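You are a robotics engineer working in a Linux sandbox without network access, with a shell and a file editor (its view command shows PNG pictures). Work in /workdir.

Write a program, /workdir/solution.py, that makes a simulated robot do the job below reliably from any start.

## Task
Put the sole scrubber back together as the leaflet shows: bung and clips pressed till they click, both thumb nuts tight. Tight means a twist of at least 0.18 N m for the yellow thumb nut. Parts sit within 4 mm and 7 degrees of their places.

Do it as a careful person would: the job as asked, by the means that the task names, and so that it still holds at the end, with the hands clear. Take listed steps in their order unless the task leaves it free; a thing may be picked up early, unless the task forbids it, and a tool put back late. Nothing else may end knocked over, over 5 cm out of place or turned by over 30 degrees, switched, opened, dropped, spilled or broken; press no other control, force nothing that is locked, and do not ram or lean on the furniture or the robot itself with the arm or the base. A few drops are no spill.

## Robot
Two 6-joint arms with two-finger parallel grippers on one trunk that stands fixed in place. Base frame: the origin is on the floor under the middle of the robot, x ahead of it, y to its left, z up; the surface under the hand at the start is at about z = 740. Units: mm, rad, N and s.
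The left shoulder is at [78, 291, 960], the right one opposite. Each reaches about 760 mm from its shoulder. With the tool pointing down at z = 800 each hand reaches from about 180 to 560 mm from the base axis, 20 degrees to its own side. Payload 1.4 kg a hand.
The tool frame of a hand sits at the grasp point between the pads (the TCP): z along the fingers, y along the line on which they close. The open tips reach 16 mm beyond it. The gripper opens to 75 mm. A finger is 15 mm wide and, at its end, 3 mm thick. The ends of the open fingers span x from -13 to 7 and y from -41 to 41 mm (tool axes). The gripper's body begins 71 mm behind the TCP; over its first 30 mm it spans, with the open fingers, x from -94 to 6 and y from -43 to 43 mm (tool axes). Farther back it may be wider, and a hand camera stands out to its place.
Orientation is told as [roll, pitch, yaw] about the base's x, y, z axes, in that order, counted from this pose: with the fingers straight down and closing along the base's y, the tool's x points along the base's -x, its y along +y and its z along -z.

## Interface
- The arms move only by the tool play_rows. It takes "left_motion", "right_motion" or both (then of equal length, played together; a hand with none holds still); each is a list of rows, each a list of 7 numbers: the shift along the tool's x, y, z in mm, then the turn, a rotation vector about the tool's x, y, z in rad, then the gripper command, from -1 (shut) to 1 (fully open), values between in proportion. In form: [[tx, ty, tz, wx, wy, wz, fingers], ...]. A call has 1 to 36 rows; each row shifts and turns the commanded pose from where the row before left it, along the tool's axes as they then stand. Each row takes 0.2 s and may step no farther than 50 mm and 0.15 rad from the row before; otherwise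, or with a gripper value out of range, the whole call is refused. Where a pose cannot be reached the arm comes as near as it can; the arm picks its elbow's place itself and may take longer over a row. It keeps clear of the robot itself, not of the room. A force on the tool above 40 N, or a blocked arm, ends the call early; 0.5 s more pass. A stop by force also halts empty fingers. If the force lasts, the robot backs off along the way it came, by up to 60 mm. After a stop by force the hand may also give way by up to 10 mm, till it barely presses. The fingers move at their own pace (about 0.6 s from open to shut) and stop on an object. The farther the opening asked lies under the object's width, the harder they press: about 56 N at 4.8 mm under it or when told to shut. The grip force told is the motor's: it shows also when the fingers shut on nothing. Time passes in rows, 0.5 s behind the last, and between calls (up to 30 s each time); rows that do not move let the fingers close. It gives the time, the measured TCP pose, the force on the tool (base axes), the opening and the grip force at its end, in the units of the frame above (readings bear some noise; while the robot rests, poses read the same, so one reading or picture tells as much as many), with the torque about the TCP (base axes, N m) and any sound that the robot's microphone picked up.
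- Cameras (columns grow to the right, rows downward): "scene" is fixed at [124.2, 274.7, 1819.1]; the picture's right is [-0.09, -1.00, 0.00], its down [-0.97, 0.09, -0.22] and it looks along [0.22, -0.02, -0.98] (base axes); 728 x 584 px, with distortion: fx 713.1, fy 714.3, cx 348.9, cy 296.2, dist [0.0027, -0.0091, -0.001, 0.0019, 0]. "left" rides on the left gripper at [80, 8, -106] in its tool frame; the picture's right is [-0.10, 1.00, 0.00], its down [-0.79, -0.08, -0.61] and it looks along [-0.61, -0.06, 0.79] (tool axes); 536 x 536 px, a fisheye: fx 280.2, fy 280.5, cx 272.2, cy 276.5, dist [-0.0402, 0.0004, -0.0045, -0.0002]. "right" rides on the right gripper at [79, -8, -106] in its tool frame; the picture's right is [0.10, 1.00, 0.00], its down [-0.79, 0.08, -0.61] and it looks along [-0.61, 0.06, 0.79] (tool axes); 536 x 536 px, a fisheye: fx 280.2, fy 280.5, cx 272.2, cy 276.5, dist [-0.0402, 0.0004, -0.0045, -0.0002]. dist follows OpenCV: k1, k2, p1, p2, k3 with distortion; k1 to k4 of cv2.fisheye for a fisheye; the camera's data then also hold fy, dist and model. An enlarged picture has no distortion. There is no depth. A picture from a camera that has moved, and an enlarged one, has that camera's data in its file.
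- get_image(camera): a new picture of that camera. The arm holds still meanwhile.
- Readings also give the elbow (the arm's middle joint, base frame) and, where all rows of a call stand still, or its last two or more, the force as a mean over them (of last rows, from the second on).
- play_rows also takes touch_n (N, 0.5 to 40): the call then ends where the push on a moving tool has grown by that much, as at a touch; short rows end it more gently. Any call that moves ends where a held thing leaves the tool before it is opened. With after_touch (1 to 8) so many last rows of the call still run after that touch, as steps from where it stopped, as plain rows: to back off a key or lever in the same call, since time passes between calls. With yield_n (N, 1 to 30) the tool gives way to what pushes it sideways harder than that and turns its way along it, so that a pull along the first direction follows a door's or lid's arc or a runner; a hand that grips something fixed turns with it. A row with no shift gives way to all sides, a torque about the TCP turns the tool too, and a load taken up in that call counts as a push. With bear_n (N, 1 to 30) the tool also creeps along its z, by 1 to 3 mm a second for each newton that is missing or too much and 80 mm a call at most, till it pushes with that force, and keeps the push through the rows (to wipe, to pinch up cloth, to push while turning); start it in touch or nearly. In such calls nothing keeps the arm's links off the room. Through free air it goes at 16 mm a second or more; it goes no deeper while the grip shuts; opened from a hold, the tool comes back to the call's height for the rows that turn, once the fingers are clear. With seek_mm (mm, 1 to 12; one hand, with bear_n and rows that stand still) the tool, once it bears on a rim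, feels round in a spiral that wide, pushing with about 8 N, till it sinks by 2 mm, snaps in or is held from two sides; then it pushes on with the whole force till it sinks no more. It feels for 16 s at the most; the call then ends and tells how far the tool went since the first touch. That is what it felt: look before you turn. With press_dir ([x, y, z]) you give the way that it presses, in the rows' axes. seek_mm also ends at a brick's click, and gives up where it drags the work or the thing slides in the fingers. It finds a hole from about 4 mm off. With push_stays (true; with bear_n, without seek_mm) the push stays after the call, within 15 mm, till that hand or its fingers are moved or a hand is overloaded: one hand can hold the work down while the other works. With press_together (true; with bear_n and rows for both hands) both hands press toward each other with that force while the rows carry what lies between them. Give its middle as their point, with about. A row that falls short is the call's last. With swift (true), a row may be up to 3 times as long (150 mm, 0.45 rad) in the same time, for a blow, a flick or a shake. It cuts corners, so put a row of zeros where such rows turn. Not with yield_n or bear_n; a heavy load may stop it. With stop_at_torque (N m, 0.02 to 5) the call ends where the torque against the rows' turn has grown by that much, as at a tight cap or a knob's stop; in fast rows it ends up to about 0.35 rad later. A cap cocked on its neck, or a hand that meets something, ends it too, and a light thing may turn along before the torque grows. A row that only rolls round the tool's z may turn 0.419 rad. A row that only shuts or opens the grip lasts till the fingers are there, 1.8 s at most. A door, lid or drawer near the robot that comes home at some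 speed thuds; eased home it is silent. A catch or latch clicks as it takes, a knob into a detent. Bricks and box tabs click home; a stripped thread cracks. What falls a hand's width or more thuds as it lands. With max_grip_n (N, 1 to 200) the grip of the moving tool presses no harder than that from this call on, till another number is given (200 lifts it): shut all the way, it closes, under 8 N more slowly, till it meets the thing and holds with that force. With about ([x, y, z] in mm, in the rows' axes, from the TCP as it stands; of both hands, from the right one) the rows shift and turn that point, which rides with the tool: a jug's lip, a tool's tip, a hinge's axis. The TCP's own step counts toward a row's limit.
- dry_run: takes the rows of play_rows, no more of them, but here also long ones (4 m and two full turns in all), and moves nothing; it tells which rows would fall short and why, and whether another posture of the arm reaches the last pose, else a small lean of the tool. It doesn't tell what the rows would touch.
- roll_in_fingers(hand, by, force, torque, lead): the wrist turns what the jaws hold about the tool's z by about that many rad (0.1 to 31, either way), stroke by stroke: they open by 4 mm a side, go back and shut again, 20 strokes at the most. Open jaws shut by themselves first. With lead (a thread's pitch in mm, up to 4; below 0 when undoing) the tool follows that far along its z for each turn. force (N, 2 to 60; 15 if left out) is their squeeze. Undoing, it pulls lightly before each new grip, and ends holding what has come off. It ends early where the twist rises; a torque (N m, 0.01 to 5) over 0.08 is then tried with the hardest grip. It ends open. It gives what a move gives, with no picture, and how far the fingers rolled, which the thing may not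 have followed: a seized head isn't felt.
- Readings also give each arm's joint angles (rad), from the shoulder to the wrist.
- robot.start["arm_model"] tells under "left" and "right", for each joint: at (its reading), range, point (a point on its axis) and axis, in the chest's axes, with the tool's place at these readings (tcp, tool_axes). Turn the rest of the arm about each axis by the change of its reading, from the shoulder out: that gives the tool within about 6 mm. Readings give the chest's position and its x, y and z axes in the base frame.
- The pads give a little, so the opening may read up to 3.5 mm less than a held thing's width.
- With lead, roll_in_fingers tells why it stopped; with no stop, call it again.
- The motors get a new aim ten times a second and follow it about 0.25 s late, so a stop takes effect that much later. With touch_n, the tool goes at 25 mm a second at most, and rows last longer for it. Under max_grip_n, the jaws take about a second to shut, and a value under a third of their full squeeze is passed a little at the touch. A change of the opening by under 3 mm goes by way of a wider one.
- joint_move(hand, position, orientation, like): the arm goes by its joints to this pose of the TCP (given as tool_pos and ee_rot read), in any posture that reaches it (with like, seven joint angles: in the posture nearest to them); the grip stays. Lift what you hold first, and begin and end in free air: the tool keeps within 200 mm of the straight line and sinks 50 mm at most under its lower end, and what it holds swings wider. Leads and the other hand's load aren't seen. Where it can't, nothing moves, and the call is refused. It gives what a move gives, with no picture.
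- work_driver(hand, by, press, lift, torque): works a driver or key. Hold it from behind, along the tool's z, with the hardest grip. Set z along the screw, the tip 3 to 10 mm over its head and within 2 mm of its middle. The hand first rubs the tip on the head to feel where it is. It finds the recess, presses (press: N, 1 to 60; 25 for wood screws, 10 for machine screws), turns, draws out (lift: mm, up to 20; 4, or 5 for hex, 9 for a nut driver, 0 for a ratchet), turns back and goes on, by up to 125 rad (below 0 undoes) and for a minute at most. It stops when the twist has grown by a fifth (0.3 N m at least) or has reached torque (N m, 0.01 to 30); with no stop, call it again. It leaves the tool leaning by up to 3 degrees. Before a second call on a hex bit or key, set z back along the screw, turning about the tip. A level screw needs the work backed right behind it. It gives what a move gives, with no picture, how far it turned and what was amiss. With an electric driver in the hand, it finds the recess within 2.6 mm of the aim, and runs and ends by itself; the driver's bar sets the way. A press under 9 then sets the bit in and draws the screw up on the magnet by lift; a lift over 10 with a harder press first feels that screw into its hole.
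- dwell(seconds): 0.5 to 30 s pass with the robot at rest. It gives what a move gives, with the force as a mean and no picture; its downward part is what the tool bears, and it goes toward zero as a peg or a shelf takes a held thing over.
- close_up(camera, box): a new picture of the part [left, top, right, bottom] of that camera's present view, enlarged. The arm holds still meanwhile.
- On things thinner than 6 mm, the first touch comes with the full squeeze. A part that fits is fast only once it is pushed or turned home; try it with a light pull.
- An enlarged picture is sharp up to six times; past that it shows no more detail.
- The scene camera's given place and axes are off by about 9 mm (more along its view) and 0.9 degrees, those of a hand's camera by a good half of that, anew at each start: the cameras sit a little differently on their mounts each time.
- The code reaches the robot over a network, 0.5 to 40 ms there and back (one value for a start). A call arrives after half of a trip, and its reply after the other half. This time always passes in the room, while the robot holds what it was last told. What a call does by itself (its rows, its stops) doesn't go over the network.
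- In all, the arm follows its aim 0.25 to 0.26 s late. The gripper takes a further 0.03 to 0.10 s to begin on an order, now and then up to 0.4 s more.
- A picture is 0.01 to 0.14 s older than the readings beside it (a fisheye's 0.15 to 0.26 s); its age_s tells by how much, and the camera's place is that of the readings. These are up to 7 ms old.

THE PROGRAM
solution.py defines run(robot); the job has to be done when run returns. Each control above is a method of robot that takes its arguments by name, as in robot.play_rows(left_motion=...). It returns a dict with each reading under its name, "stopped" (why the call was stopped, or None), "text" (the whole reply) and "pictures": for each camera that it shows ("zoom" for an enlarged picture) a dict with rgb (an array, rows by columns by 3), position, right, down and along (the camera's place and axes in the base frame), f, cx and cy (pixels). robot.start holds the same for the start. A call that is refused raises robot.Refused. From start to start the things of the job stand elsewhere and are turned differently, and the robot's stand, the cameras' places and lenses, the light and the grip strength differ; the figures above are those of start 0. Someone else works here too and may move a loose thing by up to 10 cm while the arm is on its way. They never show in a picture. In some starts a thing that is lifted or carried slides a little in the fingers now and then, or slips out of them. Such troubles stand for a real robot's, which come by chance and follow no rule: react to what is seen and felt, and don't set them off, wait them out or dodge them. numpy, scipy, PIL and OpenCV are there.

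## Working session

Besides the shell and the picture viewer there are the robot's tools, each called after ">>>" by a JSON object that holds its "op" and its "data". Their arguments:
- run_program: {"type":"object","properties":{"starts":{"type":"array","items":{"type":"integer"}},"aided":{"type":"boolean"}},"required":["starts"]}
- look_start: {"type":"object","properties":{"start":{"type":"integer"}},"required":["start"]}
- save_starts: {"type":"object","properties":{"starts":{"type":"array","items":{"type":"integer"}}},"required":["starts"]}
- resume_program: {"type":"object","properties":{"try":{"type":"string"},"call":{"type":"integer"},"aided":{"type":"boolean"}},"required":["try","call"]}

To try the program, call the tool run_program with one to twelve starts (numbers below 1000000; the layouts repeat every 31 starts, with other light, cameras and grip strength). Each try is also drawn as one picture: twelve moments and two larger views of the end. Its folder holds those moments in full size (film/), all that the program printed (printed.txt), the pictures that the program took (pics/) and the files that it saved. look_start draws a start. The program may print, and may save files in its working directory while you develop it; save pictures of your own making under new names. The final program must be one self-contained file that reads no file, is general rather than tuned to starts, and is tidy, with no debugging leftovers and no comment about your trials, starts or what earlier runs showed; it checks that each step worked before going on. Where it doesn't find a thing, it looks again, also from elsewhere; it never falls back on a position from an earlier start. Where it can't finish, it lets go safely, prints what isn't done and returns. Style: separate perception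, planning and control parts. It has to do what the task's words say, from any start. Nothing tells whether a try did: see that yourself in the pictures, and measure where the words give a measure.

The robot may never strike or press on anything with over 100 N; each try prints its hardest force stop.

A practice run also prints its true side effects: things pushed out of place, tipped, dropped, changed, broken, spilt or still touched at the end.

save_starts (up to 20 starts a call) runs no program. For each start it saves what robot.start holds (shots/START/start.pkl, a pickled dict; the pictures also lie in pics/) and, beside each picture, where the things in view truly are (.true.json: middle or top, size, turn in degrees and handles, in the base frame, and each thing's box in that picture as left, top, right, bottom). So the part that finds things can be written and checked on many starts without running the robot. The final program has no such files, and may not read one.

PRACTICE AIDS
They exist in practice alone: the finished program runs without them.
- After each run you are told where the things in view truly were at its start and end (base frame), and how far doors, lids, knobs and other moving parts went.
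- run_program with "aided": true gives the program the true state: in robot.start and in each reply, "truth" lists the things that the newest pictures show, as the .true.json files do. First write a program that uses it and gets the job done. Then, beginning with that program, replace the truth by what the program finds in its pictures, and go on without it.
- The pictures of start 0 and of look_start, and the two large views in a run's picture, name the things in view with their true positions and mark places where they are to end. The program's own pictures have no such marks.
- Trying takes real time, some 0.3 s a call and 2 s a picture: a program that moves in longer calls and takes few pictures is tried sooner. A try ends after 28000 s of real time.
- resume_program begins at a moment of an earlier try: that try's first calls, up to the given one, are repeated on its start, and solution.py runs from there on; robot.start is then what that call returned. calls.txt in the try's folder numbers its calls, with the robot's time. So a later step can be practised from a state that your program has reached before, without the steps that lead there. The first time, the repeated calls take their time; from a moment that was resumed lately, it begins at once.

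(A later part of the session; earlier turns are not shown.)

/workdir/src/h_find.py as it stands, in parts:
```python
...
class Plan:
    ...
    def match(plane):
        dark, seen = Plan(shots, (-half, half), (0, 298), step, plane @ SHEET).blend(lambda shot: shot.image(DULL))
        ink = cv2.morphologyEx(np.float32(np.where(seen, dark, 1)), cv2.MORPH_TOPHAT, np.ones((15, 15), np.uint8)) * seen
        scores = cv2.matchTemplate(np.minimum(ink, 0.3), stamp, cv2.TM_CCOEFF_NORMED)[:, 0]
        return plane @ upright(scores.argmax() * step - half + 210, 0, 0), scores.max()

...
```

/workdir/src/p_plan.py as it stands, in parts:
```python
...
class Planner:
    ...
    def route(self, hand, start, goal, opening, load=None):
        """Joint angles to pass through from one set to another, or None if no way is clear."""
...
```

>>> {"op": "run_program", "data": {"starts": [156,170,175,180,155,157,171,173,176,179,183,184], "aided": true}}

```text
start 156: the program ran to its end; ended at 1061 s after 705 calls; force stops 0; side effects: none; picture: runs/022_start156/film.png
truly, at the start (base frame, mm): steel sieve middle [239.0, 344.0, 748.0], turned -10.0 degrees; blue roller brush middle [424.0, 326.0, 771.0], turned 91.0 degrees; green soap bottle middle [453.0, -247.0, 782.0], turned -76.0 degrees; black side brush middle [511.0, -8.0, 767.0], turned -133.0 degrees; black side brush middle [321.0, -264.0, 767.0], turned -139.0 degrees; red drain bung middle [342.0, 315.0, 760.0], turned -90.0 degrees; orange axle clip middle [238.0, -181.0, 753.0], turned -123.0 degrees; yellow thumb nut middle [226.0, 22.0, 748.0], turned -1.0 degrees; orange axle clip middle [389.0, -170.0, 753.0], turned 25.0 degrees; yellow thumb nut middle [241.0, -123.0,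 748.0], turned 60.0 degrees; wooden draining board middle [390.0, 315.0, 748.0], turned -90.0 degrees; leaflet middle [557.0, 281.0, 883.0], turned -88.0 degrees
truly, at the end (base frame, mm): steel sieve middle [330.0, 41.0, 786.0], turned -90.0 degrees; blue roller brush middle [331.0, 39.0, 820.0], turned 90.0 degrees; green soap bottle middle [318.0, -74.0, 854.0], turned -31.0 degrees; black side brush middle [420.0, 125.0, 843.0], turned -146.0 degrees; black side brush middle [420.0, -45.0, 843.0], turned -140.0 degrees; orange axle clip middle [331.0, -26.0, 826.0], turned 90.0 degrees; yellow thumb nut middle [420.0, 125.0, 879.0], turned -29.0 degrees; orange axle clip middle [331.0, 106.0, 826.0], turned 91.0 degrees; yellow thumb nut middle [420.0, -45.0, 879.0], turned -137.0 degrees; left cork footbed middle [285.0, 612.0, 747.0], turned 0.0 degrees; red instep strap middle [425.0, 605.0, 772.0], turned 0.0 degrees; right sandal sole middle [330.0, 725.0, 748.0], turned 0.0 degrees; wooden draining board middle [390.0, 315.0, 748.0], turned -90.0 degrees
solution.py:2866: RuntimeWarning: divide by zero encountered in scalar divide
  P = np.vstack([s.outline(eye, 3 / shot.scale(pose(solids[0].middle)))[0] for s in solids])

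start 170: the program ran to its end; ended at 1080 s after 707 calls; force stops 0; side effects: none; picture: runs/022_start170/film.png
truly, at the start (base frame, mm): steel sieve middle [439.0, -88.0, 748.0], turned -141.0 degrees; blue roller brush middle [569.0, -184.0, 764.0], turned 133.0 degrees; green soap bottle middle [259.0, -392.0, 782.0], turned 9.0 degrees; black side brush middle [230.0, -565.0, 767.0], turned -111.0 degrees; black side brush middle [495.0, -439.0, 767.0], turned 30.0 degrees; red drain bung middle [625.0, -80.0, 760.0], turned -135.0 degrees; orange axle clip middle [293.0, -201.0, 753.0], turned 29.0 degrees; yellow thumb nut middle [364.0, -545.0, 748.0], turned -38.0 degrees; orange axle clip middle [173.0, -483.0, 753.0], turned -9.0 degrees; yellow thumb nut middle [191.0, -342.0, 748.0], turned -104.0 degrees
truly, at the end (base frame, mm): steel sieve middle [403.0, -276.0, 786.0], turned -135.0 degrees; blue roller brush middle [404.0, -276.0, 820.0], turned 45.0 degrees; green soap bottle middle [314.0, -347.0, 854.0], turned -50.0 degrees; black side brush middle [527.0, -279.0, 843.0], turned -65.0 degrees; black side brush middle [406.0, -400.0, 843.0], turned 59.0 degrees; orange axle clip middle [450.0, -230.0, 826.0], turned 45.0 degrees; yellow thumb nut middle [527.0, -279.0, 879.0], turned -22.0 degrees; orange axle clip middle [357.0, -323.0, 826.0], turned -135.0 degrees; yellow thumb nut middle [407.0, -399.0, 879.0], turned 108.0 degrees

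start 175: the program ran to its end; ended at 1537 s after 931 calls; force stops 0; side effects: none; picture: runs/022_start175/film.png
truly, at the start (base frame, mm): steel sieve middle [212.0, 436.0, 748.0], turned 132.0 degrees; blue roller brush middle [403.0, 446.0, 771.0], turned -83.0 degrees; green soap bottle middle [386.0, -203.0, 782.0], turned -17.0 degrees; black side brush middle [543.0, 69.0, 767.0], turned 165.0 degrees; black side brush middle [429.0, -80.0, 767.0], turned 49.0 degrees; red drain bung middle [323.0, 437.0, 760.0], turned -83.0 degrees; orange axle clip middle [182.0, 7.0, 753.0], turned -158.0 degrees; yellow thumb nut middle [553.0, -65.0, 748.0], turned -79.0 degrees; orange axle clip middle [185.0, 226.0, 753.0], turned 177.0 degrees; yellow thumb nut middle [275.0, -52.0, 748.0], turned -143.0 degrees; leaflet middle [557.0, 409.0, 883.0], turned -91.0 degrees; wooden draining board middle [371.0, 442.0, 748.0], turned -83.0 degrees
truly, at the end (base frame, mm): steel sieve middle [330.0, 141.0, 786.0], turned 90.0 degrees; blue roller brush middle [331.0, 139.0, 820.0], turned 90.0 degrees; green soap bottle middle [318.0, 26.0, 854.0], turned 29.0 degrees; black side brush middle [420.0, 55.0, 843.0], turned 154.0 degrees; black side brush middle [420.0, 225.0, 843.0], turned 81.0 degrees; orange axle clip middle [331.0, 74.0, 826.0], turned 91.0 degrees; yellow thumb nut middle [420.0, 55.0, 879.0], turned -90.0 degrees; orange axle clip middle [331.0, 206.0, 826.0], turned 90.0 degrees; yellow thumb nut middle [420.0, 225.0, 879.0], turned -116.0 degrees; wooden draining board middle [371.0, 442.0, 748.0], turned -83.0 degrees; left cork footbed middle [293.0, 717.0, 747.0], turned 0.0 degrees; red instep strap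 middle [425.0, 705.0, 772.0], turned 0.0 degrees; leaflet middle [557.0, 409.0, 883.0], turned -91.0 degrees
solution.py:2866: RuntimeWarning: divide by zero encountered in scalar divide
  P = np.vstack([s.outline(eye, 3 / shot.scale(pose(solids[0].middle)))[0] for s in solids])

start 180: the program ran to its end; ended at 1230 s after 853 calls; force stops 0; side effects: none; picture: runs/022_start180/film.png
truly, at the start (base frame, mm): steel sieve middle [374.0, 382.0, 748.0], turned -177.0 degrees; blue roller brush middle [570.0, 326.0, 771.0], turned -89.0 degrees; green soap bottle middle [496.0, -165.0, 782.0], turned -103.0 degrees; black side brush middle [358.0, -148.0, 767.0], turned -146.0 degrees; black side brush middle [509.0, -313.0, 767.0], turned 130.0 degrees; red drain bung middle [489.0, 325.0, 760.0], turned -89.0 degrees; orange axle clip middle [352.0, 77.0, 753.0], turned -142.0 degrees; yellow thumb nut middle [679.0, 39.0, 748.0], turned 75.0 degrees; orange axle clip middle [417.0, 169.0, 753.0], turned 166.0 degrees; yellow thumb nut middle [362.0, -26.0, 748.0], turned 116.0 degrees
truly, at the end (base frame, mm): steel sieve middle [480.0, 41.0, 786.0], turned 90.0 degrees; blue roller brush middle [481.0, 40.0, 820.0], turned -90.0 degrees; green soap bottle middle [467.0, -73.0, 854.0], turned -87.0 degrees; black side brush middle [570.0, 125.0, 843.0], turned -99.0 degrees; black side brush middle [509.0, -313.0, 767.0], turned 130.0 degrees; orange axle clip middle [481.0, 106.0, 826.0], turned -91.0 degrees; yellow thumb nut middle [679.0, 39.0, 748.0], turned 75.0 degrees; orange axle clip middle [481.0, -26.0, 826.0], turned -89.0 degrees; yellow thumb nut middle [570.0, 125.0, 886.0], turned -115.0 degrees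; left cork footbed middle [435.0, 612.0, 747.0], turned 0.0 degrees

start 155: the program ran to its end; ended at 775 s after 730 calls; force stops 0; side effects: none; picture: runs/022_start155/film.png
truly, at the start (base frame, mm): steel sieve middle [316.0, 321.0, 748.0], turned -108.0 degrees; blue roller brush middle [517.0, 482.0, 776.0], turned 88.0 degrees; green soap bottle middle [519.0, -65.0, 782.0], turned -65.0 degrees; black side brush middle [613.0, 90.0, 767.0], turned -138.0 degrees; black side brush middle [447.0, -60.0, 767.0], turned -178.0 degrees; red drain bung middle [452.0, 480.0, 760.0], turned -102.0 degrees; orange axle clip middle [360.0, 2.0, 753.0], turned 86.0 degrees; yellow thumb nut middle [303.0, 155.0, 748.0], turned 36.0 degrees; orange axle clip middle [600.0, -27.0, 753.0], turned 126.0 degrees; yellow thumb nut middle [350.0, -79.0, 748.0], turned 87.0 degrees
truly, at the end (base frame, mm): steel sieve middle [430.0, 191.0, 786.0], turned 90.0 degrees; blue roller brush middle [431.0, 189.0, 820.0], turned -90.0 degrees; green soap bottle middle [417.0, 77.0, 854.0], turned -113.0 degrees; black side brush middle [613.0, 90.0, 767.0], turned -138.0 degrees; black side brush middle [520.0, 275.0, 843.0], turned -132.0 degrees; orange axle clip middle [431.0, 256.0, 826.0], turned -91.0 degrees; yellow thumb nut middle [520.0, 275.0, 886.0], turned 91.0 degrees; orange axle clip middle [431.0, 124.0, 826.0], turned 90.0 degrees; yellow thumb nut middle [300.0, 350.0, 748.0], turned -89.0 degrees; wooden draining board middle [498.0, 470.0, 748.0], turned -101.0 degrees; left cork footbed middle [385.0, 762.0, 747.0], turned 0.0 degrees

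start 157: the program ran to its end; ended at 2181 s after 1242 calls; force stops 0; side effects: none; picture: runs/022_start157/film.png
truly, at the start (base frame, mm): steel sieve middle [51.0, 537.0, 748.0], turned 114.0 degrees; blue roller brush middle [213.0, 648.0, 771.0], turned -34.0 degrees; green soap bottle middle [510.0, 141.0, 782.0], turned 170.0 degrees; black side brush middle [337.0, 299.0, 767.0], turned 0.0 degrees; black side brush middle [571.0, 353.0, 767.0], turned -115.0 degrees; red drain bung middle [168.0, 580.0, 760.0], turned -34.0 degrees; orange axle clip middle [364.0, 190.0, 753.0], turned 86.0 degrees; yellow thumb nut middle [650.0, 202.0, 748.0], turned 133.0 degrees; orange axle clip middle [476.0, 184.0, 753.0], turned -3.0 degrees; yellow thumb nut middle [479.0, 271.0, 748.0], turned -116.0 degrees; wooden draining board middle [195.0, 620.0, 748.0], turned -34.0 degrees
truly, at the end (base frame, mm): steel sieve middle [346.0, 404.0, 786.0], turned 135.0 degrees; blue roller brush middle [348.0, 403.0, 820.0], turned 135.0 degrees; green soap bottle middle [428.0, 215.0, 757.0], turned -163.0 degrees; black side brush middle [337.0, 299.0, 767.0], turned 0.0 degrees; black side brush middle [350.0, 526.0, 843.0], turned -84.0 degrees; orange axle clip middle [301.0, 450.0, 826.0], turned 135.0 degrees; yellow thumb nut middle [470.0, 407.0, 886.0], turned 166.0 degrees; orange axle clip middle [394.0, 357.0, 826.0], turned -45.0 degrees; yellow thumb nut middle [468.0, 268.0, 748.0], turned 140.0 degrees; wooden draining board middle [194.0, 620.0, 748.0], turned -34.0 degrees; leaflet middle [315.0, 757.0, 883.0], turned -45.0 degrees
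solution.py:2866: RuntimeWarning: divide by zero encountered in scalar divide
  P = np.vstack([s.outline(eye, 3 / shot.scale(pose(solids[0].middle)))[0] for s in solids])
Gave up: the soap bottle would not go into its place.

start 171: the program ran to its end; ended at 735 s after 643 calls; force stops 0; side effects: none; picture: runs/022_start171/film.png
truly, at the start (base frame, mm): steel sieve middle [288.0, 533.0, 748.0], turned -179.0 degrees; blue roller brush middle [473.0, 645.0, 771.0], turned -84.0 degrees; green soap bottle middle [502.0, 175.0, 782.0], turned 114.0 degrees; black side brush middle [267.0, 229.0, 767.0], turned 89.0 degrees; black side brush middle [525.0, 79.0, 767.0], turned 104.0 degrees; red drain bung middle [393.0, 637.0, 760.0], turned -84.0 degrees; orange axle clip middle [416.0, 511.0, 756.0], turned 154.0 degrees; yellow thumb nut middle [265.0, 320.0, 748.0], turned -2.0 degrees; orange axle clip middle [430.0, 136.0, 753.0], turned 69.0 degrees; yellow thumb nut middle [369.0, 152.0, 748.0], turned 160.0 degrees; wooden draining board middle [440.0, 641.0, 748.0], turned -84.0 degrees; leaflet middle [613.0, 593.0, 883.0], turned -89.0 degrees
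truly, at the end (base frame, mm): steel sieve middle [380.0, 339.0, 786.0], turned 90.0 degrees; blue roller brush middle [381.0, 341.0, 820.0], turned 90.0 degrees; green soap bottle middle [367.0, 227.0, 854.0], turned 110.0 degrees; black side brush middle [470.0, 425.0, 843.0], turned 180.0 degrees; black side brush middle [525.0, 79.0, 767.0], turned 104.0 degrees; orange axle clip middle [381.0, 274.0, 826.0], turned -90.0 degrees; orange axle clip middle [381.0, 406.0, 826.0], turned 90.0 degrees; yellow thumb nut middle [470.0, 425.0, 886.0], turned -75.0 degrees; wooden draining board middle [440.0, 641.0, 748.0], turned -84.0 degrees
solution.py:2866: RuntimeWarning: divide by zero encountered in scalar divide
  P = np.vstack([s.outline(eye, 3 / shot.scale(pose(solids[0].middle)))[0] for s in solids])

start 173: the program ran to its end; ended at 1710 s after 1223 calls; force stops 0; side effects: none; picture: runs/022_start173/film.png
truly, at the start (base frame, mm): steel sieve middle [394.0, 431.0, 748.0], turned -73.0 degrees; blue roller brush middle [573.0, 315.0, 771.0], turned -90.0 degrees; green soap bottle middle [533.0, -261.0, 782.0], turned -50.0 degrees; black side brush middle [608.0, -177.0, 767.0], turned -118.0 degrees; black side brush middle [420.0, -385.0, 767.0], turned 88.0 degrees; red drain bung middle [492.0, 315.0, 760.0], turned -90.0 degrees; orange axle clip middle [402.0, 43.0, 753.0], turned -20.0 degrees; yellow thumb nut middle [393.0, -103.0, 748.0], turned -125.0 degrees; orange axle clip middle [320.0, 138.0, 753.0], turned -130.0 degrees; yellow thumb nut middle [665.0, -267.0, 748.0], turned 113.0 degrees; wooden draining board middle [540.0, 315.0, 748.0], turned -90.0 degrees
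truly, at the end (base frame, mm): steel sieve middle [482.0, 40.0, 786.0], turned -90.0 degrees; blue roller brush middle [481.0, 40.0, 820.0], turned 90.0 degrees; green soap bottle middle [447.0, -186.0, 782.0], turned 163.0 degrees; black side brush middle [608.0, -177.0, 767.0], turned -118.0 degrees; black side brush middle [570.0, -45.0, 843.0], turned 132.0 degrees; orange axle clip middle [481.0, -26.0, 826.0], turned 90.0 degrees; yellow thumb nut middle [392.0, 112.0, 748.0], turned 30.0 degrees; orange axle clip middle [481.0, 106.0, 826.0], turned -91.0 degrees; yellow thumb nut middle [570.0, -45.0, 886.0], turned 128.0 degrees; left cork footbed middle [435.0, 612.0, 747.0], turned 0.0 degrees
solution.py:2866: RuntimeWarning: divide by zero encountered in scalar divide
  P = np.vstack([s.outline(eye, 3 / shot.scale(pose(solids[0].middle)))[0] for s in solids])
Gave up: the soap bottle would not go into its place.

start 176: the program ran to its end; ended at 634 s after 587 calls; force stops 0; side effects: none; picture: runs/022_start176/film.png
truly, at the start (base frame, mm): steel sieve middle [252.0, 345.0, 748.0], turned 170.0 degrees; blue roller brush middle [466.0, 418.0, 771.0], turned -99.0 degrees; green soap bottle middle [294.0, -105.0, 782.0], turned 62.0 degrees; black side brush middle [577.0, -28.0, 767.0], turned 35.0 degrees; black side brush middle [422.0, -216.0, 767.0], turned 46.0 degrees; red drain bung middle [386.0, 431.0, 760.0], turned -99.0 degrees; orange axle clip middle [288.0, 132.0, 753.0], turned -11.0 degrees; yellow thumb nut middle [276.0, 28.0, 748.0], turned -115.0 degrees; orange axle clip middle [245.0, 114.0, 753.0], turned 119.0 degrees; yellow thumb nut middle [228.0, -46.0, 748.0], turned -72.0 degrees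; leaflet middle [612.0, 307.0, 883.0], turned -92.0 degrees; wooden draining board middle [433.0, 423.0, 748.0], turned -99.0 degrees
truly, at the end (base frame, mm): steel sieve middle [380.0, 141.0, 786.0], turned 90.0 degrees; blue roller brush middle [381.0, 140.0, 820.0], turned 90.0 degrees; green soap bottle middle [368.0, 26.0, 854.0], turned -2.0 degrees; black side brush middle [577.0, -28.0, 767.0], turned 35.0 degrees; black side brush middle [470.0, 55.0, 843.0], turned 41.0 degrees; orange axle clip middle [381.0, 74.0, 826.0], turned -90.0 degrees; yellow thumb nut middle [366.0, -102.0, 748.0], turned -64.0 degrees; orange axle clip middle [381.0, 206.0, 826.0], turned -90.0 degrees; yellow thumb nut middle [470.0, 225.0, 886.0], turned 160.0 degrees; left cork footbed middle [335.0, 712.0, 747.0], turned 0.0 degrees; wooden draining board middle [432.0, 422.0, 748.0], turned -99.0 degrees; red instep strap middle [475.0, 705.0, 772.0], turned 0.0 degrees

start 179: the program ran to its end; ended at 833 s after 715 calls; force stops 1, the hardest at 40 N; side effects: none; picture: runs/022_start179/film.png
truly, at the start (base frame, mm): steel sieve middle [330.0, 271.0, 748.0], turned 32.0 degrees; blue roller brush middle [523.0, 365.0, 771.0], turned -90.0 degrees; green soap bottle middle [673.0, 58.0, 782.0], turned -63.0 degrees; black side brush middle [594.0, 26.0, 767.0], turned -107.0 degrees; black side brush middle [521.0, -250.0, 767.0], turned 19.0 degrees; red drain bung middle [442.0, 365.0, 760.0], turned -90.0 degrees; orange axle clip middle [308.0, -83.0, 753.0], turned -35.0 degrees; yellow thumb nut middle [431.0, -112.0, 748.0], turned -157.0 degrees; orange axle clip middle [358.0, -157.0, 753.0], turned -35.0 degrees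; yellow thumb nut middle [571.0, -76.0, 748.0], turned 128.0 degrees; wooden draining board middle [490.0, 365.0, 748.0], turned -90.0 degrees
truly, at the end (base frame, mm): steel sieve middle [430.0, 91.0, 786.0], turned 90.0 degrees; blue roller brush middle [431.0, 91.0, 820.0], turned -90.0 degrees; green soap bottle middle [418.0, -23.0, 854.0], turned -106.0 degrees; black side brush middle [594.0, 26.0, 767.0], turned -107.0 degrees; black side brush middle [520.0, 175.0, 843.0], turned 119.0 degrees; orange axle clip middle [431.0, 156.0, 826.0], turned -90.0 degrees; yellow thumb nut middle [491.0, -189.0, 748.0], turned 48.0 degrees; orange axle clip middle [431.0, 24.0, 826.0], turned 90.0 degrees; yellow thumb nut middle [520.0, 5.0, 886.0], turned 91.0 degrees; left cork footbed middle [385.0, 662.0, 747.0], turned 0.0 degrees; wooden draining board middle [490.0, 365.0, 748.0], turned -90.0 degrees
solution.py:2866: RuntimeWarning: divide by zero encountered in scalar divide
  P = np.vstack([s.outline(eye, 3 / shot.scale(pose(solids[0].middle)))[0] for s in solids])

start 183: the program ran to its end; ended at 1289 s after 889 calls; force stops 0; side effects: none; picture: runs/022_start183/film.png
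truly, at the start (base frame, mm): steel sieve middle [339.0, 214.0, 748.0], turned -89.0 degrees; blue roller brush middle [551.0, 464.0, 771.0], turned -75.0 degrees; green soap bottle middle [578.0, -124.0, 782.0], turned -180.0 degrees; black side brush middle [577.0, -230.0, 767.0], turned -152.0 degrees; black side brush middle [475.0, -160.0, 767.0], turned 60.0 degrees; red drain bung middle [473.0, 444.0, 760.0], turned -75.0 degrees; orange axle clip middle [663.0, -54.0, 753.0], turned -77.0 degrees; yellow thumb nut middle [345.0, 103.0, 748.0], turned 179.0 degrees; orange axle clip middle [361.0, 41.0, 753.0], turned 67.0 degrees; yellow thumb nut middle [509.0, -67.0, 748.0], turned -78.0 degrees
truly, at the end (base frame, mm): steel sieve middle [480.0, 141.0, 786.0], turned -90.0 degrees; blue roller brush middle [481.0, 141.0, 820.0], turned 90.0 degrees; green soap bottle middle [468.0, 27.0, 854.0], turned -144.0 degrees; black side brush middle [577.0, -230.0, 767.0], turned -152.0 degrees; black side brush middle [570.0, 55.0, 843.0], turned 75.0 degrees; orange axle clip middle [481.0, 74.0, 826.0], turned -90.0 degrees; yellow thumb nut middle [570.0, 225.0, 886.0], turned -132.0 degrees; orange axle clip middle [481.0, 206.0, 826.0], turned 89.0 degrees; yellow thumb nut middle [509.0, -67.0, 748.0], turned -78.0 degrees; left cork footbed middle [435.0, 712.0, 747.0], turned 0.0 degrees; wooden draining board middle [519.0, 456.0, 748.0], turned -76.0 degrees

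start 184: the program ran to its end; ended at 2472 s after 1555 calls; force stops 0; side effects: scrub side0 on the floor; picture: runs/022_start184/film.png
truly, at the start (base frame, mm): steel sieve middle [257.0, 320.0, 748.0], turned -162.0 degrees; blue roller brush middle [450.0, 426.0, 771.0], turned 97.0 degrees; green soap bottle middle [386.0, -205.0, 782.0], turned 16.0 degrees; black side brush middle [422.0, -116.0, 767.0], turned -153.0 degrees; black side brush middle [610.0, -147.0, 767.0], turned -41.0 degrees; red drain bung middle [372.0, 398.0, 760.0], turned -83.0 degrees; orange axle clip middle [246.0, -193.0, 753.0], turned 67.0 degrees; yellow thumb nut middle [294.0, 187.0, 748.0], turned -57.0 degrees; orange axle clip middle [259.0, -39.0, 753.0], turned 98.0 degrees; yellow thumb nut middle [390.0, -288.0, 748.0], turned -130.0 degrees
truly, at the end (base frame, mm): steel sieve middle [380.0, 91.0, 786.0], turned -90.0 degrees; blue roller brush middle [381.0, 89.0, 820.0], turned -90.0 degrees; green soap bottle middle [503.0, -240.0, 757.0], turned 120.0 degrees; black side brush middle [470.0, 175.0, 843.0], turned 96.0 degrees; orange axle clip middle [381.0, 24.0, 826.0], turned -90.0 degrees; yellow thumb nut middle [470.0, 175.0, 886.0], turned -15.0 degrees; orange axle clip middle [381.0, 156.0, 826.0], turned -90.0 degrees; yellow thumb nut middle [256.0, -3.0, 748.0], turned 9.0 degrees; left cork footbed middle [328.0, 658.0, 747.0], turned 0.0 degrees; wooden draining board middle [420.0, 404.0, 748.0], turned -83.0 degrees; red instep strap middle [475.0, 655.0, 772.0], turned 0.0 degrees; right sandal sole middle [380.0, 775.0, 748.0], turned 0.0 degrees
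solution.py:2866: RuntimeWarning: divide by zero encountered in scalar divide
  P = np.vstack([s.outline(eye, 3 / shot.scale(pose(solids[0].middle)))[0] for s in solids])
Gave up: the soap bottle would not go into its place.
```

```bash
cd /workdir; W=250 ./ins.sh 022_start156 022_start170 022_start175 022_start180; tail -3 runs/022_start180/notes.txt | cut -c1-200; cat runs/022_start180/printed.txt | tail -3
```

```text
== 022_start156
41 bung: E(0.6,0.1,5.1) P3:5.2 P26:-2.5* done 0.97 [-0.2, 0.6, 0.4]
79 sieve: E(-1.8,3,22.6) P3:0.3 done 1.00 [-1.0, 0.9, -0.1]
115 brush: E(0.5,0.8,4.2) P3:2.2 done 0.75 [-0.1, 0.1, 0.1]
153 clip: E(2.4,-0.3,8.8) P3:-0.7* done 0.77 [-0.7, -0.8, -2.5]
195 clip: setdown
225 clip: E(-3.1,-0,6.4) P3:-1* done 0.80 [0.8, 0.3, -0.4]
263 brush: E(0.3,-0.5,54.2) P3:0.2 done 0.49 [-0.4, -0.3, 0.4]
297 brush: E(-0.3,-0.8,56.7) P3:0.4 done 0.42 [-0.1, -0.1, 0.6]
333 nut: E(0.2,0.6,-0.7) P3:-0.7 done 0.74 [0.4, 1.2, -0.1] Sright/17/2.6/tilt/15.0 done 0.81 [-0.4, 0.0, 3.7] STOP:the torque gre T1.7/0.25 T1.9/0.21 T2.5/0.28 T2.7/0.29 T3.4/0.38 T3.5/0.45 T3.9/0.55 done 0.87 [-0.5, 0.1, 0.2]
481 nut: setdown
513 nut: E(-0.1,0.2,0.4) P3:0.6 done 0.80 [-0.1, 0.6, 0.9] Sleft/17/2.6/tilt/15.0 done 0.86 [0.4, 0.5, 4.7] STOP:the torque gre T1.3/0.16 T1.3/0.19 T2.1/0.17 T2.2/0.28 T2.5/0.32 T1.9/0.16 T2.2/0.23 T3.0/0.35 T3.2/0.45 T3.7/0.55 done 0.77 [-0.2, 0.4, 
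663 bottle: E(0.9,-0.4,9.6) P3:1 done 0.81 [0.7, -0.6, 0.2]
== 022_start170
39 bung: E(-1.2,1.5,4.2) P3:4.4 P26:-4.2* done 0.98 [-0.4, 0.7, 0.5]
85 sieve: E(0.8,4.1,23.2) P3:-0.1 done 1.00 [0.5, 1.4, -0.2]
123 brush: setdown
157 brush: E(-0.3,0.1,3.1) P3:-0.5 done 0.76 [-0.1, -0.3, 0.1]
193 clip: E(2.5,-0.3,7.2) P3:-2.2* done 0.75 [-1.0, -0.4, -1.6]
227 clip: E(-3.2,0.8,8.3) P3:-0.7* done 0.74 [0.7, 0.3, -0.9]
261 brush: E(-1.8,1.1,69.1) E(1.4,-1.2,57.4) P3:0.7 done 0.54 [0.1, -0.2, 0.6]
309 brush:
312 brush:
315 brush: E(0.5,0.7,57.2) P3:0.2 done 0.52 [-0.2, 0.1, 0.5]
351 nut: E(-0.1,0.3,1.3) P3:0.8 done 0.70 [-0.3, 0.2, 0.8] Sright/17/2.6/tilt/15.0 done 0.57 [-0.0, -0.1, 4.2] STOP:the torque gre T2.1/0.19 T2.5/0.21 T2.8/0.31 T3.0/0.38 T3.6/0.39 T3.8/0.5 T4.2/0.57 done 0.64 [-0.1, 0.0, 0.1]
495 nut: setdown
527 nut: E(-0.4,0.6,0.6) P3:0.7 done 0.77 [-0.9, 0.3, 0.6] Sright/17/2.6/tilt/15.0 done 0.90 [-0.2, -0.2, 4.3] STOP:the torque gre T1.4/0.14 T1.6/0.21 T2.1/0.28 T2.5/0.34 T3.0/0.45 T3.4/0.51 done 0.76 [-0.4, -0.1, 0.5]
665 bottle: E(-0.6,-0,9) P3:0.8 done 0.81 [0.0, -0.7, 0.6]
== 022_start175
39 bung: E(0.4,0.4,5.2) P3:5.3 P26:-2* done 0.97 [-0.1, 0.5, 0.4]
81 sieve: E(1.1,3.2,21.9) P3:-0.7 done 1.00 [-0.7, 0.7, -0.8]
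121 brush: E(1.7,0.8,9.6) E(0.9,0.9,9.7) E(-1,0.4,3.5) P3:0.9 done 0.77 [0.1, 0.2, 0.1]
190 clip: SHORT
206 clip:
227 clip: setdown
268 clip: E(-3.6,-0.4,6.8) P3:-2.2* done 0.79 [-0.7, -0.3, 0.1]
306 clip: SHORT
324 clip:
343 clip:
358 clip:
372 clip:
390 clip:
403 clip:
417 clip: setdown
453 clip: E(2.9,0.3,6.6) P3:-0.9* done 0.86 [0.8, 0.5, -0.3]
497 brush: E(-0.1,1.1,58) P3:1.1 done 0.52 [-0.1, 0.1, 0.4]
539 brush: E(1.9,0.8,56.5) P3:0.4 done 0.54 [-0.1, 0.1, 0.2]
579 nut: E(-0.5,0.2,0.7) P3:0.9 done 0.77 [0.1, 0.5, 1.0] Sleft/17/2.6/tilt/15.0 done 0.76 [-0.1, -0.1, 4.7] STOP:the torque gre T1.5/0.18 T2.3/0.25 T2.2/0.28 T3.2/0.35 T3.6/0.41 T3.6/0.51 done 0.77 [-0.5, 0.0, -0.1]
731 nut: E(-0.7,0.9,1.4) P3:1.1 done 0.74 [-0.6, 0.3, 0.8] Sleft/17/2.6/tilt/15.0 done 0.77 [-0.5, 0.4, 4.1] STOP:the torque gre T1.6/0.17 T1.9/0.2 T2.2/0.25 T2.6/0.31 T3.2/0.41 T3.6/0.46 T4.2/0.54 done 0.84 [-0.3, 0.5, 0.1]
891 bottle: E(1,-1,10.4) P3:0.6 done 0.78 [0.9, -0.9, 2.1]
== 022_start180
39 bung:
66 bung: E(0.3,0.6,6.2) P3:6.2 P26:-4.9* done 0.96 [-0.3, 0.7, 0.3]
104 sieve: E(-2.3,4.4,22.4) P3:-0 done 1.00 [-1.3, 1.0, -0.1]
144 brush:
169 brush: E(0.4,0.3,5.5) P3:-0.3 done 0.70 [-0.1, 0.3, 0.0]
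205 clip:
226 clip:
291 clip: setdown
332 clip:
336 clip: E(0.6,-0.1,4.3) P3:-1* done 0.83 [0.4, 0.3, -0.2]
372 clip: setdown
407 clip: setdown
439 clip: E(-1.5,-0.8,7.5) P3:0.5 P12:-2.2* done 0.78 [-0.8, -0.1, 0.6]
483 brush: E(0,0.1,54.5) P3:0.9 done 0.47 [-0.1, 0.0, 0.4]
529 nut:
556 nut: E(0.3,0.3,0.9) P3:0.5 done 0.84 [0.1, 0.3, 0.6]
592 bottle:
659 bottle:
670 bottle:
718 bottle:
770 bottle: setdown
807 bottle: E(-1.7,1.5,11.5) P3:1.5 done 0.74 [-0.1, -0.2, 0.1]
[ 851 2316s]     TRUE [114.15 -48.03  42.32] yaw 3 tilt 0 [812.0, 897.0] {}
[ 851 2316s] route right 2 0.93 [0.88 0.95]
[ 853 2321s] end
```

```bash
cd /workdir; cat > fn.sh <<'EOF'
f () { grep -a "PLAN\|STOPPED\|RECOVER\|gripped\|rest \|held \|SHORT\|study\|shoved\|set down\|search\|TRUE\|DROPPED\|lean \|GAVE\|route.*None" runs/$1/notes.txt | awk -v a=$2 -v b=$3 '{ if (match($0,/^\[ *[0-9]+/)) c=substr($0,2,RLENGTH-1)+0; if (c>=a && c<=b) print }' | sed -E -e 's/^\[ *([0-9]+) +[0-9]+s\]/\1/; s/np.float(64|32)//g; s/  */ /g; s/(\.[0-9])[0-9]/\1/g; s/drain |axle |side |thumb |soap |amount //g' | cut -c1-${4:-150}; }
g () { f $1 $2 $3 ${4:-150} | grep -av "study\|  *lean \|TRUE\|search"; }
EOF
. ./fn.sh; g 022_start175 185 460; grep -a "SHORT" runs/022_start175/notes.txt | cut -c1-330
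```

```text
190 PLAN clip [ -86.2 -186. -58.4] cost 2.5 ('left', 'askew', 64) [230. -42. -72.]
190 PLAN clip [ 133.3 -189.1 -58.4] cost 3.4 ('left', 'askew', 64) [230. -42. -72.]
194 rest clip share 0.8 115 [0.0 0.3 1.8] [ 0.2 0.8 -2.1]
202 SHORT left hand would fall short: row 3 (row 3: the arm would meet the robot's body; short by 4.0 mm and 0.0 rad; no clear posture reaches the las
203 RECOVER left 64.0 [ -78.8 -178.7 -34.3]
206 PLAN clip [ -85.8 -184.2 -60.5] cost 5.2 ('right', 'askew', 48) [320. 78. -72.]
206 PLAN clip [ 133.3 -189.1 -58.4] cost 3.4 ('left', 'askew', 64) [230. -42. -72.]
210 rest clip share 0.8 84 [0.0 0.2 2.8] [ 0.8 1.4 -4.3]
222 gripped 31.0 of 28 [ 1.0 0.6 -0.6] 52.5
227 PLAN clip [ -85.8 -184.2 -60.5] cost 5.1 ('right', 'askew', 40) [320. 78. -72.]
227 PLAN clip [ 135.1 -186.7 -62.8] cost 4.8 ('left', 'askew', 64) [230. -42. -72.]
231 rest clip share 0.8 87 [-0.2 -0.4 1.0] [-0.5 0.2 -3.1]
247 gripped 26.9 of 28 [-1.2 0.1 -1.0] 52.2
255 held clip share 0.8 145 [-3.7 0.4 0.6 ] [-2.6 1.4 1.8]
268 PLAN clip [230. -42. -58.4] cost 0.1 ('right', 15, 48.0) [ 66. -39. 0.]
268 PLAN clip [ -85.8 -184.2 -60.5] cost 5.1 ('right', 'askew', 48) [320. 78. -72.]
274 rest clip share 0.7 176 [ -0.0 -0.0 179.5] [-1.2 0.4 -2.0]
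279 gripped 26.9 of 28 [2.5 0.3 2.1] 52.2
287 held clip share 0.8 114 [ 0.0 0.0 -0.0] [-1.6 -1.0 1.7]
306 PLAN clip [ -85.8 -184.2 -60.5] cost 4.3 ('right', 'askew', 48) [230. -42. -72.]
312 rest clip share 0.9 115 [0.0 0.3 1.7] [ 0.2 1.2 -2.4]
320 SHORT right hand would fall short: row 4 (row 4: the arm would meet the robot's body; short by 10.0 mm and 0.0 rad; no clear posture reaches the l
321 RECOVER right 47.9 [ -73.9 -176.2 -20.0]
324 PLAN clip [ -85.5 -183.9 -60.9] cost 10.0 ('left', 'shove', np.int64(75)) None
332 rest clip share 0.9 115 [0.0 0.2 1.5] [-0.4 0.9 -2.1]
343 shoved by [-23.8 0.7 0. ] to [-109.8 -183.1 -60.6]
343 PLAN clip [-109.8 -183.1 -60.6] cost 10.5 ('left', 'shove', np.int64(75)) None
347 rest clip share 0.8 112 [-0.0 0.2 1.8] [-0.3 0.2 -2.3]
358 shoved by [-22.9 0. 0. ] to [-129.3 -183.8 -60.7]
358 PLAN clip [-129.3 -183.8 -60.7] cost 6.0 ('left', 'askew', 40) [-430. -12. -72.]
362 rest clip share 0.8 161 [-0.0 0.0 -2.3] [-0.2 -0.2 -1.3]
367 gripped 31.0 of 28 [0.2 0.8 0.1] 52.0
372 PLAN clip [-124.9 -187.8 -59.7] cost 7.8 ('left', 'askew', 35.0) [-430. -162. -72.]
376 rest clip share 0.8 164 [0.0 0.0 1.7] [-0.8 0.3 -1.4]
385 gripped 30.7 of 28 [-0.4 -0.2 0.6 ] 51.9
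390 PLAN clip [-127.6 -190.2 -59.9] cost 10.2 ('left', 'shove', np.int64(75)) None
394 rest clip share 0.6 81 [ 50.7 -172.6 -0.0] [ 0.2 -2.5 -28.5]
403 shoved by [-20. 0.1 0. ] to [-147.3 -188.9 -59.8]
403 PLAN clip [-147.3 -188.9 -59.8] cost 4.2 ('left', 'askew', 48) [-430. -12. -72.]
407 rest clip share 0.8 106 [0.0 0.0 1.1] [-0.2 0.0 -1.1]
412 gripped 30.8 of 28 [ 3.1 -1.0 -0.8] 51.8
417 PLAN clip [-143.8 -189.8 -59.6 ] cost 6.2 ('left', 'askew', 40) [-430. -12. -72.]
421 rest clip share 0.8 120 [-0.0 0.0 1.4] [-0.5 0.9 -0.5 ]
428 gripped 27.6 of 28 [ 2.7 -1.9 -0.8] 52.1
436 held clip share 0.6 89 [-3.0 4.9 -1. ] [ 2.4 1.2 -1.0]
440 held clip share 0.6 84 [-0. 0.0 0.1] [ 0.0 -0.1 -0.2]
453 PLAN clip [-430. -12. -58.4] cost 0.2 ('left', 15, 48.0) [-66. -39. 0.]
457 rest clip share 0.8 181 [-0. 0.0 -3.7 ] [-0.0 -0.7 0.7]
[ 202  486s] SHORT left hand would fall short: row 3 (row 3: the arm would meet the robot's body; short by 4.0 mm and 0.0 rad; no clear posture reaches the last pose from here; it does with the tool turned by [-0.192, 0.175, 0.0] rad about the base axes)
[ 320 1216s] SHORT right hand would fall short: row 4 (row 4: the arm would meet the robot's body; short by 10.0 mm and 0.0 rad; no clear posture reaches the last pose from here; it does with the tool turned by [0.192, 0.192, 0.035] rad about the base axes)
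```

```bash
cd /workdir; . ./fn.sh; for s in 157 173 184; do n=$(grep -a "DROPPED soap" runs/022_start$s/notes.txt | cut -c2-5); echo == $s $n; g 022_start$s $n 9999 120 | head -24; done
```

```text
== 157 527
527 DROPPED bottle [ 249.3 -144.0 45.6]
566 PLAN bottle [ 96. -109.9 -29.5 ] cost 0.3 ('left', 15, 42.5) [113.0 -51.5 0. ]
569 PLAN bottle [ 159.6 -130.2 -29.5] cost 0.0 ('left', 15, 54.0) [113.0 -51.5 0. ]
573 rest bottle share 0.1 34 [ 0.0 -0.0 0.2] [-2.2 -1.2 -0.5]
614 PLAN bottle [ 137.5 -128.2 -29.5 ] cost 0.1 ('left', 15, 54.0) [113.0 -51.5 0. ]
659 PLAN bottle [ 206.0 -138.1 -29.5 ] cost 0.0 ('left', 15, 54.0) [113.0 -51.5 0. ]
664 rest bottle share 0.0 22 [-87.1 -56.1 87.8] [-40.6 -50.8 -17.6]
700 PLAN bottle [171.9 -95.8 -29.5 ] cost 0.1 ('left', 15, 54.0) [113.0 -51.5 0. ]
788 PLAN bottle [ 161.6 -134.2 -29.5 ] cost 0.0 ('left', 15, 54.0) [113.0 -51.5 0. ]
792 rest bottle share 0.1 60 [-0. -0.0 -0.2] [-1.9 -0.5 -0.2]
835 PLAN bottle [ 171.9 -114. -29.5 ] cost 0.0 ('left', 15, 54.0) [113.0 -51.5 0. ]
839 rest bottle share 0.0 28 [ 0.0 0.0 -1.3] [-0.2 -1.1 0.3]
882 PLAN bottle [111.7 -59.7 42.5 ] cost 0.0 ('left', 15, 54.0) [113.0 -51.5 0. ]
925 PLAN bottle [ 220.6 -122.0 -54.9] cost 0.9 ('left', -37, 54.0) [113.0 -51.5 0. ]
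972 PLAN bottle [ 216. -140.0 -29.5 ] cost 0.0 ('left', 15, 54.0) [113.0 -51.5 0. ]
1019 PLAN bottle [ 139.4 -126.2 -29.5 ] cost 0.1 ('left', 15, 54.0) [113.0 -51.5 0. ]
1065 PLAN bottle [ 189.7 -118.0 -54.9] cost 5.3 ('left', 'askew', 70) [ 266.8 -110.7 -54.9]
1110 PLAN bottle [ 100.0 -109.9 -29.5 ] cost 0.3 ('left', 15, 42.5) [113.0 -51.5 0. ]
1152 PLAN bottle [ 155.5 -132.2 -29.5 ] cost 0.0 ('left', 15, 54.0) [113.0 -51.5 0. ]
1156 rest bottle share 0.1 43 [-0. -0.0 0.5] [-1.9 -0.3 -0.3]
1237 PLAN bottle [136.4 -77.9 17.0] cost 1.2 ('left', -37, 42.5) [113.0 -51.5 0. ]
1240 GAVE UP the bottle would not go into its place
== 173 543
543 DROPPED bottle [259.5 -66.8 20.3]
588 PLAN bottle [255.9 -14.4 -54.9] cost 5.3 ('right', 'askew', 54) [ 80.0 -131.9 -54.9]
597 PLAN bottle [260. -33.7 -54.9] cost 0.9 ('right', -37, 54.0) [113.0 -51.5 0. ]
644 PLAN bottle [257.9 -31.7 -54.9] cost 0.9 ('right', -37, 54.0) [113.0 -51.5 0. ]
650 rest bottle share 0.4 72 [-1.4 1.3 -4.6] [ 4.1 -0.1 -5.0]
662 gripped 33.0 of 34 [-0.1 -0.0 0.1] 54.7
670 held bottle share 0.5 252 [ 0.1 0.0 -0. ] [-1.3 -2.2 1.5]
730 held bottle share 0.6 259 [-0.0 0.0 0. ] [-0.0 0.1 -0.0]
788 held bottle share 0.5 251 [-0.0 0.0 -0. ] [-0.0 0.0 -0.0]
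850 held bottle share 0.6 287 [ 0. -0.0 -0. ] [ 0.0 0.0 -0.2]
863 PLAN bottle [230. -72. -29.5] cost 0.0 ('right', 15, 54.0) [113.0 -51.5 0. ]
867 rest bottle share 0.2 66 [ 0.0 -0.0 -0.1] [ 2.5 5.9 -0.3]
916 PLAN bottle [224. -89.6 -29.5 ] cost 0.0 ('right', 15, 54.0) [113.0 -51.5 0. ]
925 PLAN bottle [210.3 -66.1 -29.5 ] cost 0.0 ('right', 15, 54.0) [113.0 -51.5 0. ]
929 rest bottle share 0.2 62 [ 0.0 0. -2.4] [-4.1 -0.7 -0.4]
958 PLAN bottle [248.2 -51.9 -29.5 ] cost 0.0 ('right', 15, 54.0) [113.0 -51.5 0. ]
975 PLAN bottle [206.3 -89.6 -29.5 ] cost 0.0 ('right', 15, 54.0) [113.0 -51.5 0. ]
1027 PLAN bottle [203.6 -63.9 -29.5 ] cost 0.0 ('right', 15, 54.0) [113.0 -51.5 0. ]
1033 rest bottle share 0.2 76 [ 0.0 0. -0.6] [ 0.0 -5.1 0.1]
1039 PLAN bottle [222.1 -56.3 -29.5 ] cost 0.0 ('right', 15, 54.0) [113.0 -51.5 0. ]
1043 rest bottle share 0.2 79 [ 3.3 1.0 -0.1] [2.2 0.3 2.4]
1090 PLAN bottle [212.2 -62.2 -29.5 ] cost 0.0 ('right', 15, 54.0) [113.0 -51.5 0. ]
1096 rest bottle share 0.1 70 [ 0.0 0.0 -1.7 ] [-0.3 -3.8 -0.0]
1125 PLAN bottle [252.2 -86.0 -29.5 ] cost 0.0 ('right', 15, 54.0) [113.0 -51.5 0. ]
== 184 923
923 DROPPED bottle [356.9 36.8 -5.2]
966 PLAN bottle [285.5 67.5 -29.5 ] cost 0.0 ('right', 15, 54.0) [113.0 -51.5 0. ]
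1022 PLAN bottle [276.2 11.8 -29.5 ] cost 0.0 ('right', 15, 54.0) [113.0 -51.5 0. ]
1072 PLAN bottle [290.1 13.9 -29.5 ] cost 0.0 ('right', 15, 54.0) [113.0 -51.5 0. ]
1093 PLAN bottle [295.6 87.9 -29.5 ] cost 0.0 ('right', 15, 54.0) [113.0 -51.5 0. ]
1129 PLAN bottle [288.1 40.0 -29.5 ] cost 0.0 ('right', 15, 54.0) [113.0 -51.5 0. ]
1186 PLAN bottle [352.1 41.8 -29.5 ] cost 0.0 ('right', 15, 54.0) [113.0 -51.5 0. ]
1190 rest bottle share 0.1 41 [ 0. 0. -0.6] [-0.3 -1.8 -0.3]
1235 PLAN bottle [311.9 89.9 -29.5 ] cost 0.0 ('right', 15, 54.0) [113.0 -51.5 0. ]
1279 PLAN bottle [350.1 11.5 -29.5 ] cost 0.0 ('right', 15, 54.0) [113.0 -51.5 0. ]
1283 rest bottle share 0.1 52 [-0.0 0. 0.2] [-1.3 -3.1 -0.8]
1330 PLAN bottle [348.2 60.0 -54.9] cost 0.8 ('right', 60, 54.0) [113.0 -51.5 0. ]
1359 PLAN bottle [309.5 54.1 -29.5 ] cost 0.0 ('right', 15, 54.0) [113.0 -51.5 0. ]
1407 PLAN bottle [336. 43.8 -29.5 ] cost 0.0 ('right', 15, 54.0) [113.0 -51.5 0. ]
1414 rest bottle share 0.1 38 [ 0.0 -0.0 -1. ] [-1.4 -3.2 -0.3]
1441 PLAN bottle [136.1 -22. 42.5 ] cost 0.0 ('right', 15, 54.0) [113.0 -51.5 0. ]
1446 PLAN bottle [338.3 73.8 -54.9] cost 0.8 ('right', 60, 54.0) [113.0 -51.5 0. ]
1496 PLAN bottle [329.8 21.5 -29.5 ] cost 0.0 ('right', 15, 54.0) [113.0 -51.5 0. ]
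1502 rest bottle share 0.1 45 [ 0.0 0. -0.1] [-0.9 -1.9 -0.4]
1549 PLAN bottle [352.1 43.9 -29.5 ] cost 0.0 ('right', 15, 54.0) [113.0 -51.5 0. ]
1553 rest bottle share 0.1 37 [ 0. 0.0 -0.6 ] [-0.1 -0.0 0.0]
1553 GAVE UP the bottle would not go into its place
```

```bash
cd /workdir; ls runs/022_start157/dbg | awk -F_ '$1>=527 && $1<=580' | tr '\n' ' '; echo; cat mont.py; W=600 ./ins.sh 022_start173 | grep -a "^644\|^863"; grep -a -A14 "DROPPED soap" runs/022_start157/notes.txt | cut -c1-170
```

```text
530_101_base.jpg 530_102_world.jpg 533_103_base.jpg 533_104_world.jpg 539_105_base.jpg 539_106_world.jpg 542_107_base.jpg 542_108_world.jpg 545_109_base.jpg 545_110_world.jpg 548_111_base.jpg 548_112_world.jpg 551_113_base.jpg 551_114_world.jpg 554_115_base.jpg 554_116_world.jpg 557_117_base.jpg 557_118_world.jpg 560_119_base.jpg 560_120_world.jpg 563_121_base.jpg 563_122_world.jpg 566_123_base.jpg 566_124_world.jpg 569_125_base.jpg 572_126_base.jpg 573_127_rest.jpg 576_128_base.jpg 576_129_world.jpg 579_130_base.jpg 579_131_world.jpg 
import sys,cv2,numpy as np,os
out=sys.argv[1]; cols=int(sys.argv[2]); size=int(sys.argv[3]); fs=sys.argv[4:]
ims=[]
for f in fs:
    im=cv2.imread(f)
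    s=size/max(im.shape[:2]); im=cv2.resize(im,None,fx=s,fy=s,interpolation=cv2.INTER_AREA if s<1 else cv2.INTER_CUBIC)
    cv2.putText(im,os.path.basename(f)[:-4],(4,14),0,0.45,(0,255,255),1)
    ims.append(im)
H=max(i.shape[0] for i in ims);W=max(i.shape[1] for i in ims)
rows=(len(ims)+cols-1)//cols
M=np.zeros((rows*H,cols*W,3),np.uint8)
for k,im in enumerate(ims): M[k//cols*H:k//cols*H+im.shape[0],k%cols*W:k%cols*W+im.shape[1]]=im
cv2.imwrite(out,M)
644 bottle: E(0.7,2.6,23.2) E(1.4,0.6,23.3) E(0.1,0.1,23.3) E(-0.6,1,23.4) E(1.7,3,23.6) E(-1.1,1.4,23.2) E(0.1,0.6,23.1) E(-0.2,0.6,23.4) E(0.9,1.5,22.9) E(-0,0.1,22.8) E(0.8,-0.5,22.9) E(-1.2,-1.4,22.9) setdown
863 bottle:
[ 527 1373s] DROPPED soap bottle [ 249.35 -144.01   45.64]
[ 527 1373s] search soap bottle [ 240. -142.  -68.] 37
[ 527 1374s] route left 1 1.0 [0.95 0.95]
[ 530 1382s]   base left share 0.76 amount 79 True [-0.14  0.45  0.27] [ 0.07 -1.59  1.68] chi 0.9
[ 530 1383s] soap bottle
[ 530 1383s] search soap bottle [-140. -222.  -68.] 6
[ 530 1385s] route left 1 1.0 [0.95 0.95]
[ 533 1396s]   base left share 0.97 amount 245 True [-0.37  0.23 -0.14] [-0.52 -1.4  -1.83] chi 1.1
[ 533 1397s] soap bottle
[ 533 1397s] route left 1 1.0 [0.95 0.95]
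[ 536 1405s] overview 0.9 188 [  0.01   0.01   0.01 -17.44  15.75   6.54]
[ 536 1406s] search soap bottle [380. -82. -68.] 23
[ 536 1407s] route left 1 1.0 [0.95 0.95]
[ 539 1417s]   base left share 0.91 amount 41 True [ 0.02 -0.18 -0.61] [-0.27 -0.73  1.15] chi 0.7
[ 539 1418s] soap bottle [ 230. -122.] yaw 0 lean 0 s 0.65;
```

```bash
cd /workdir; python3 mont.py tmp/m.jpg 3 480 runs/022_start157/dbg/{530_102_world,539_106_world,573_127_rest}.jpg $(ls runs/022_start173/dbg/{650*rest,670*held,867*rest}.jpg)
```

```text
(no output)
```

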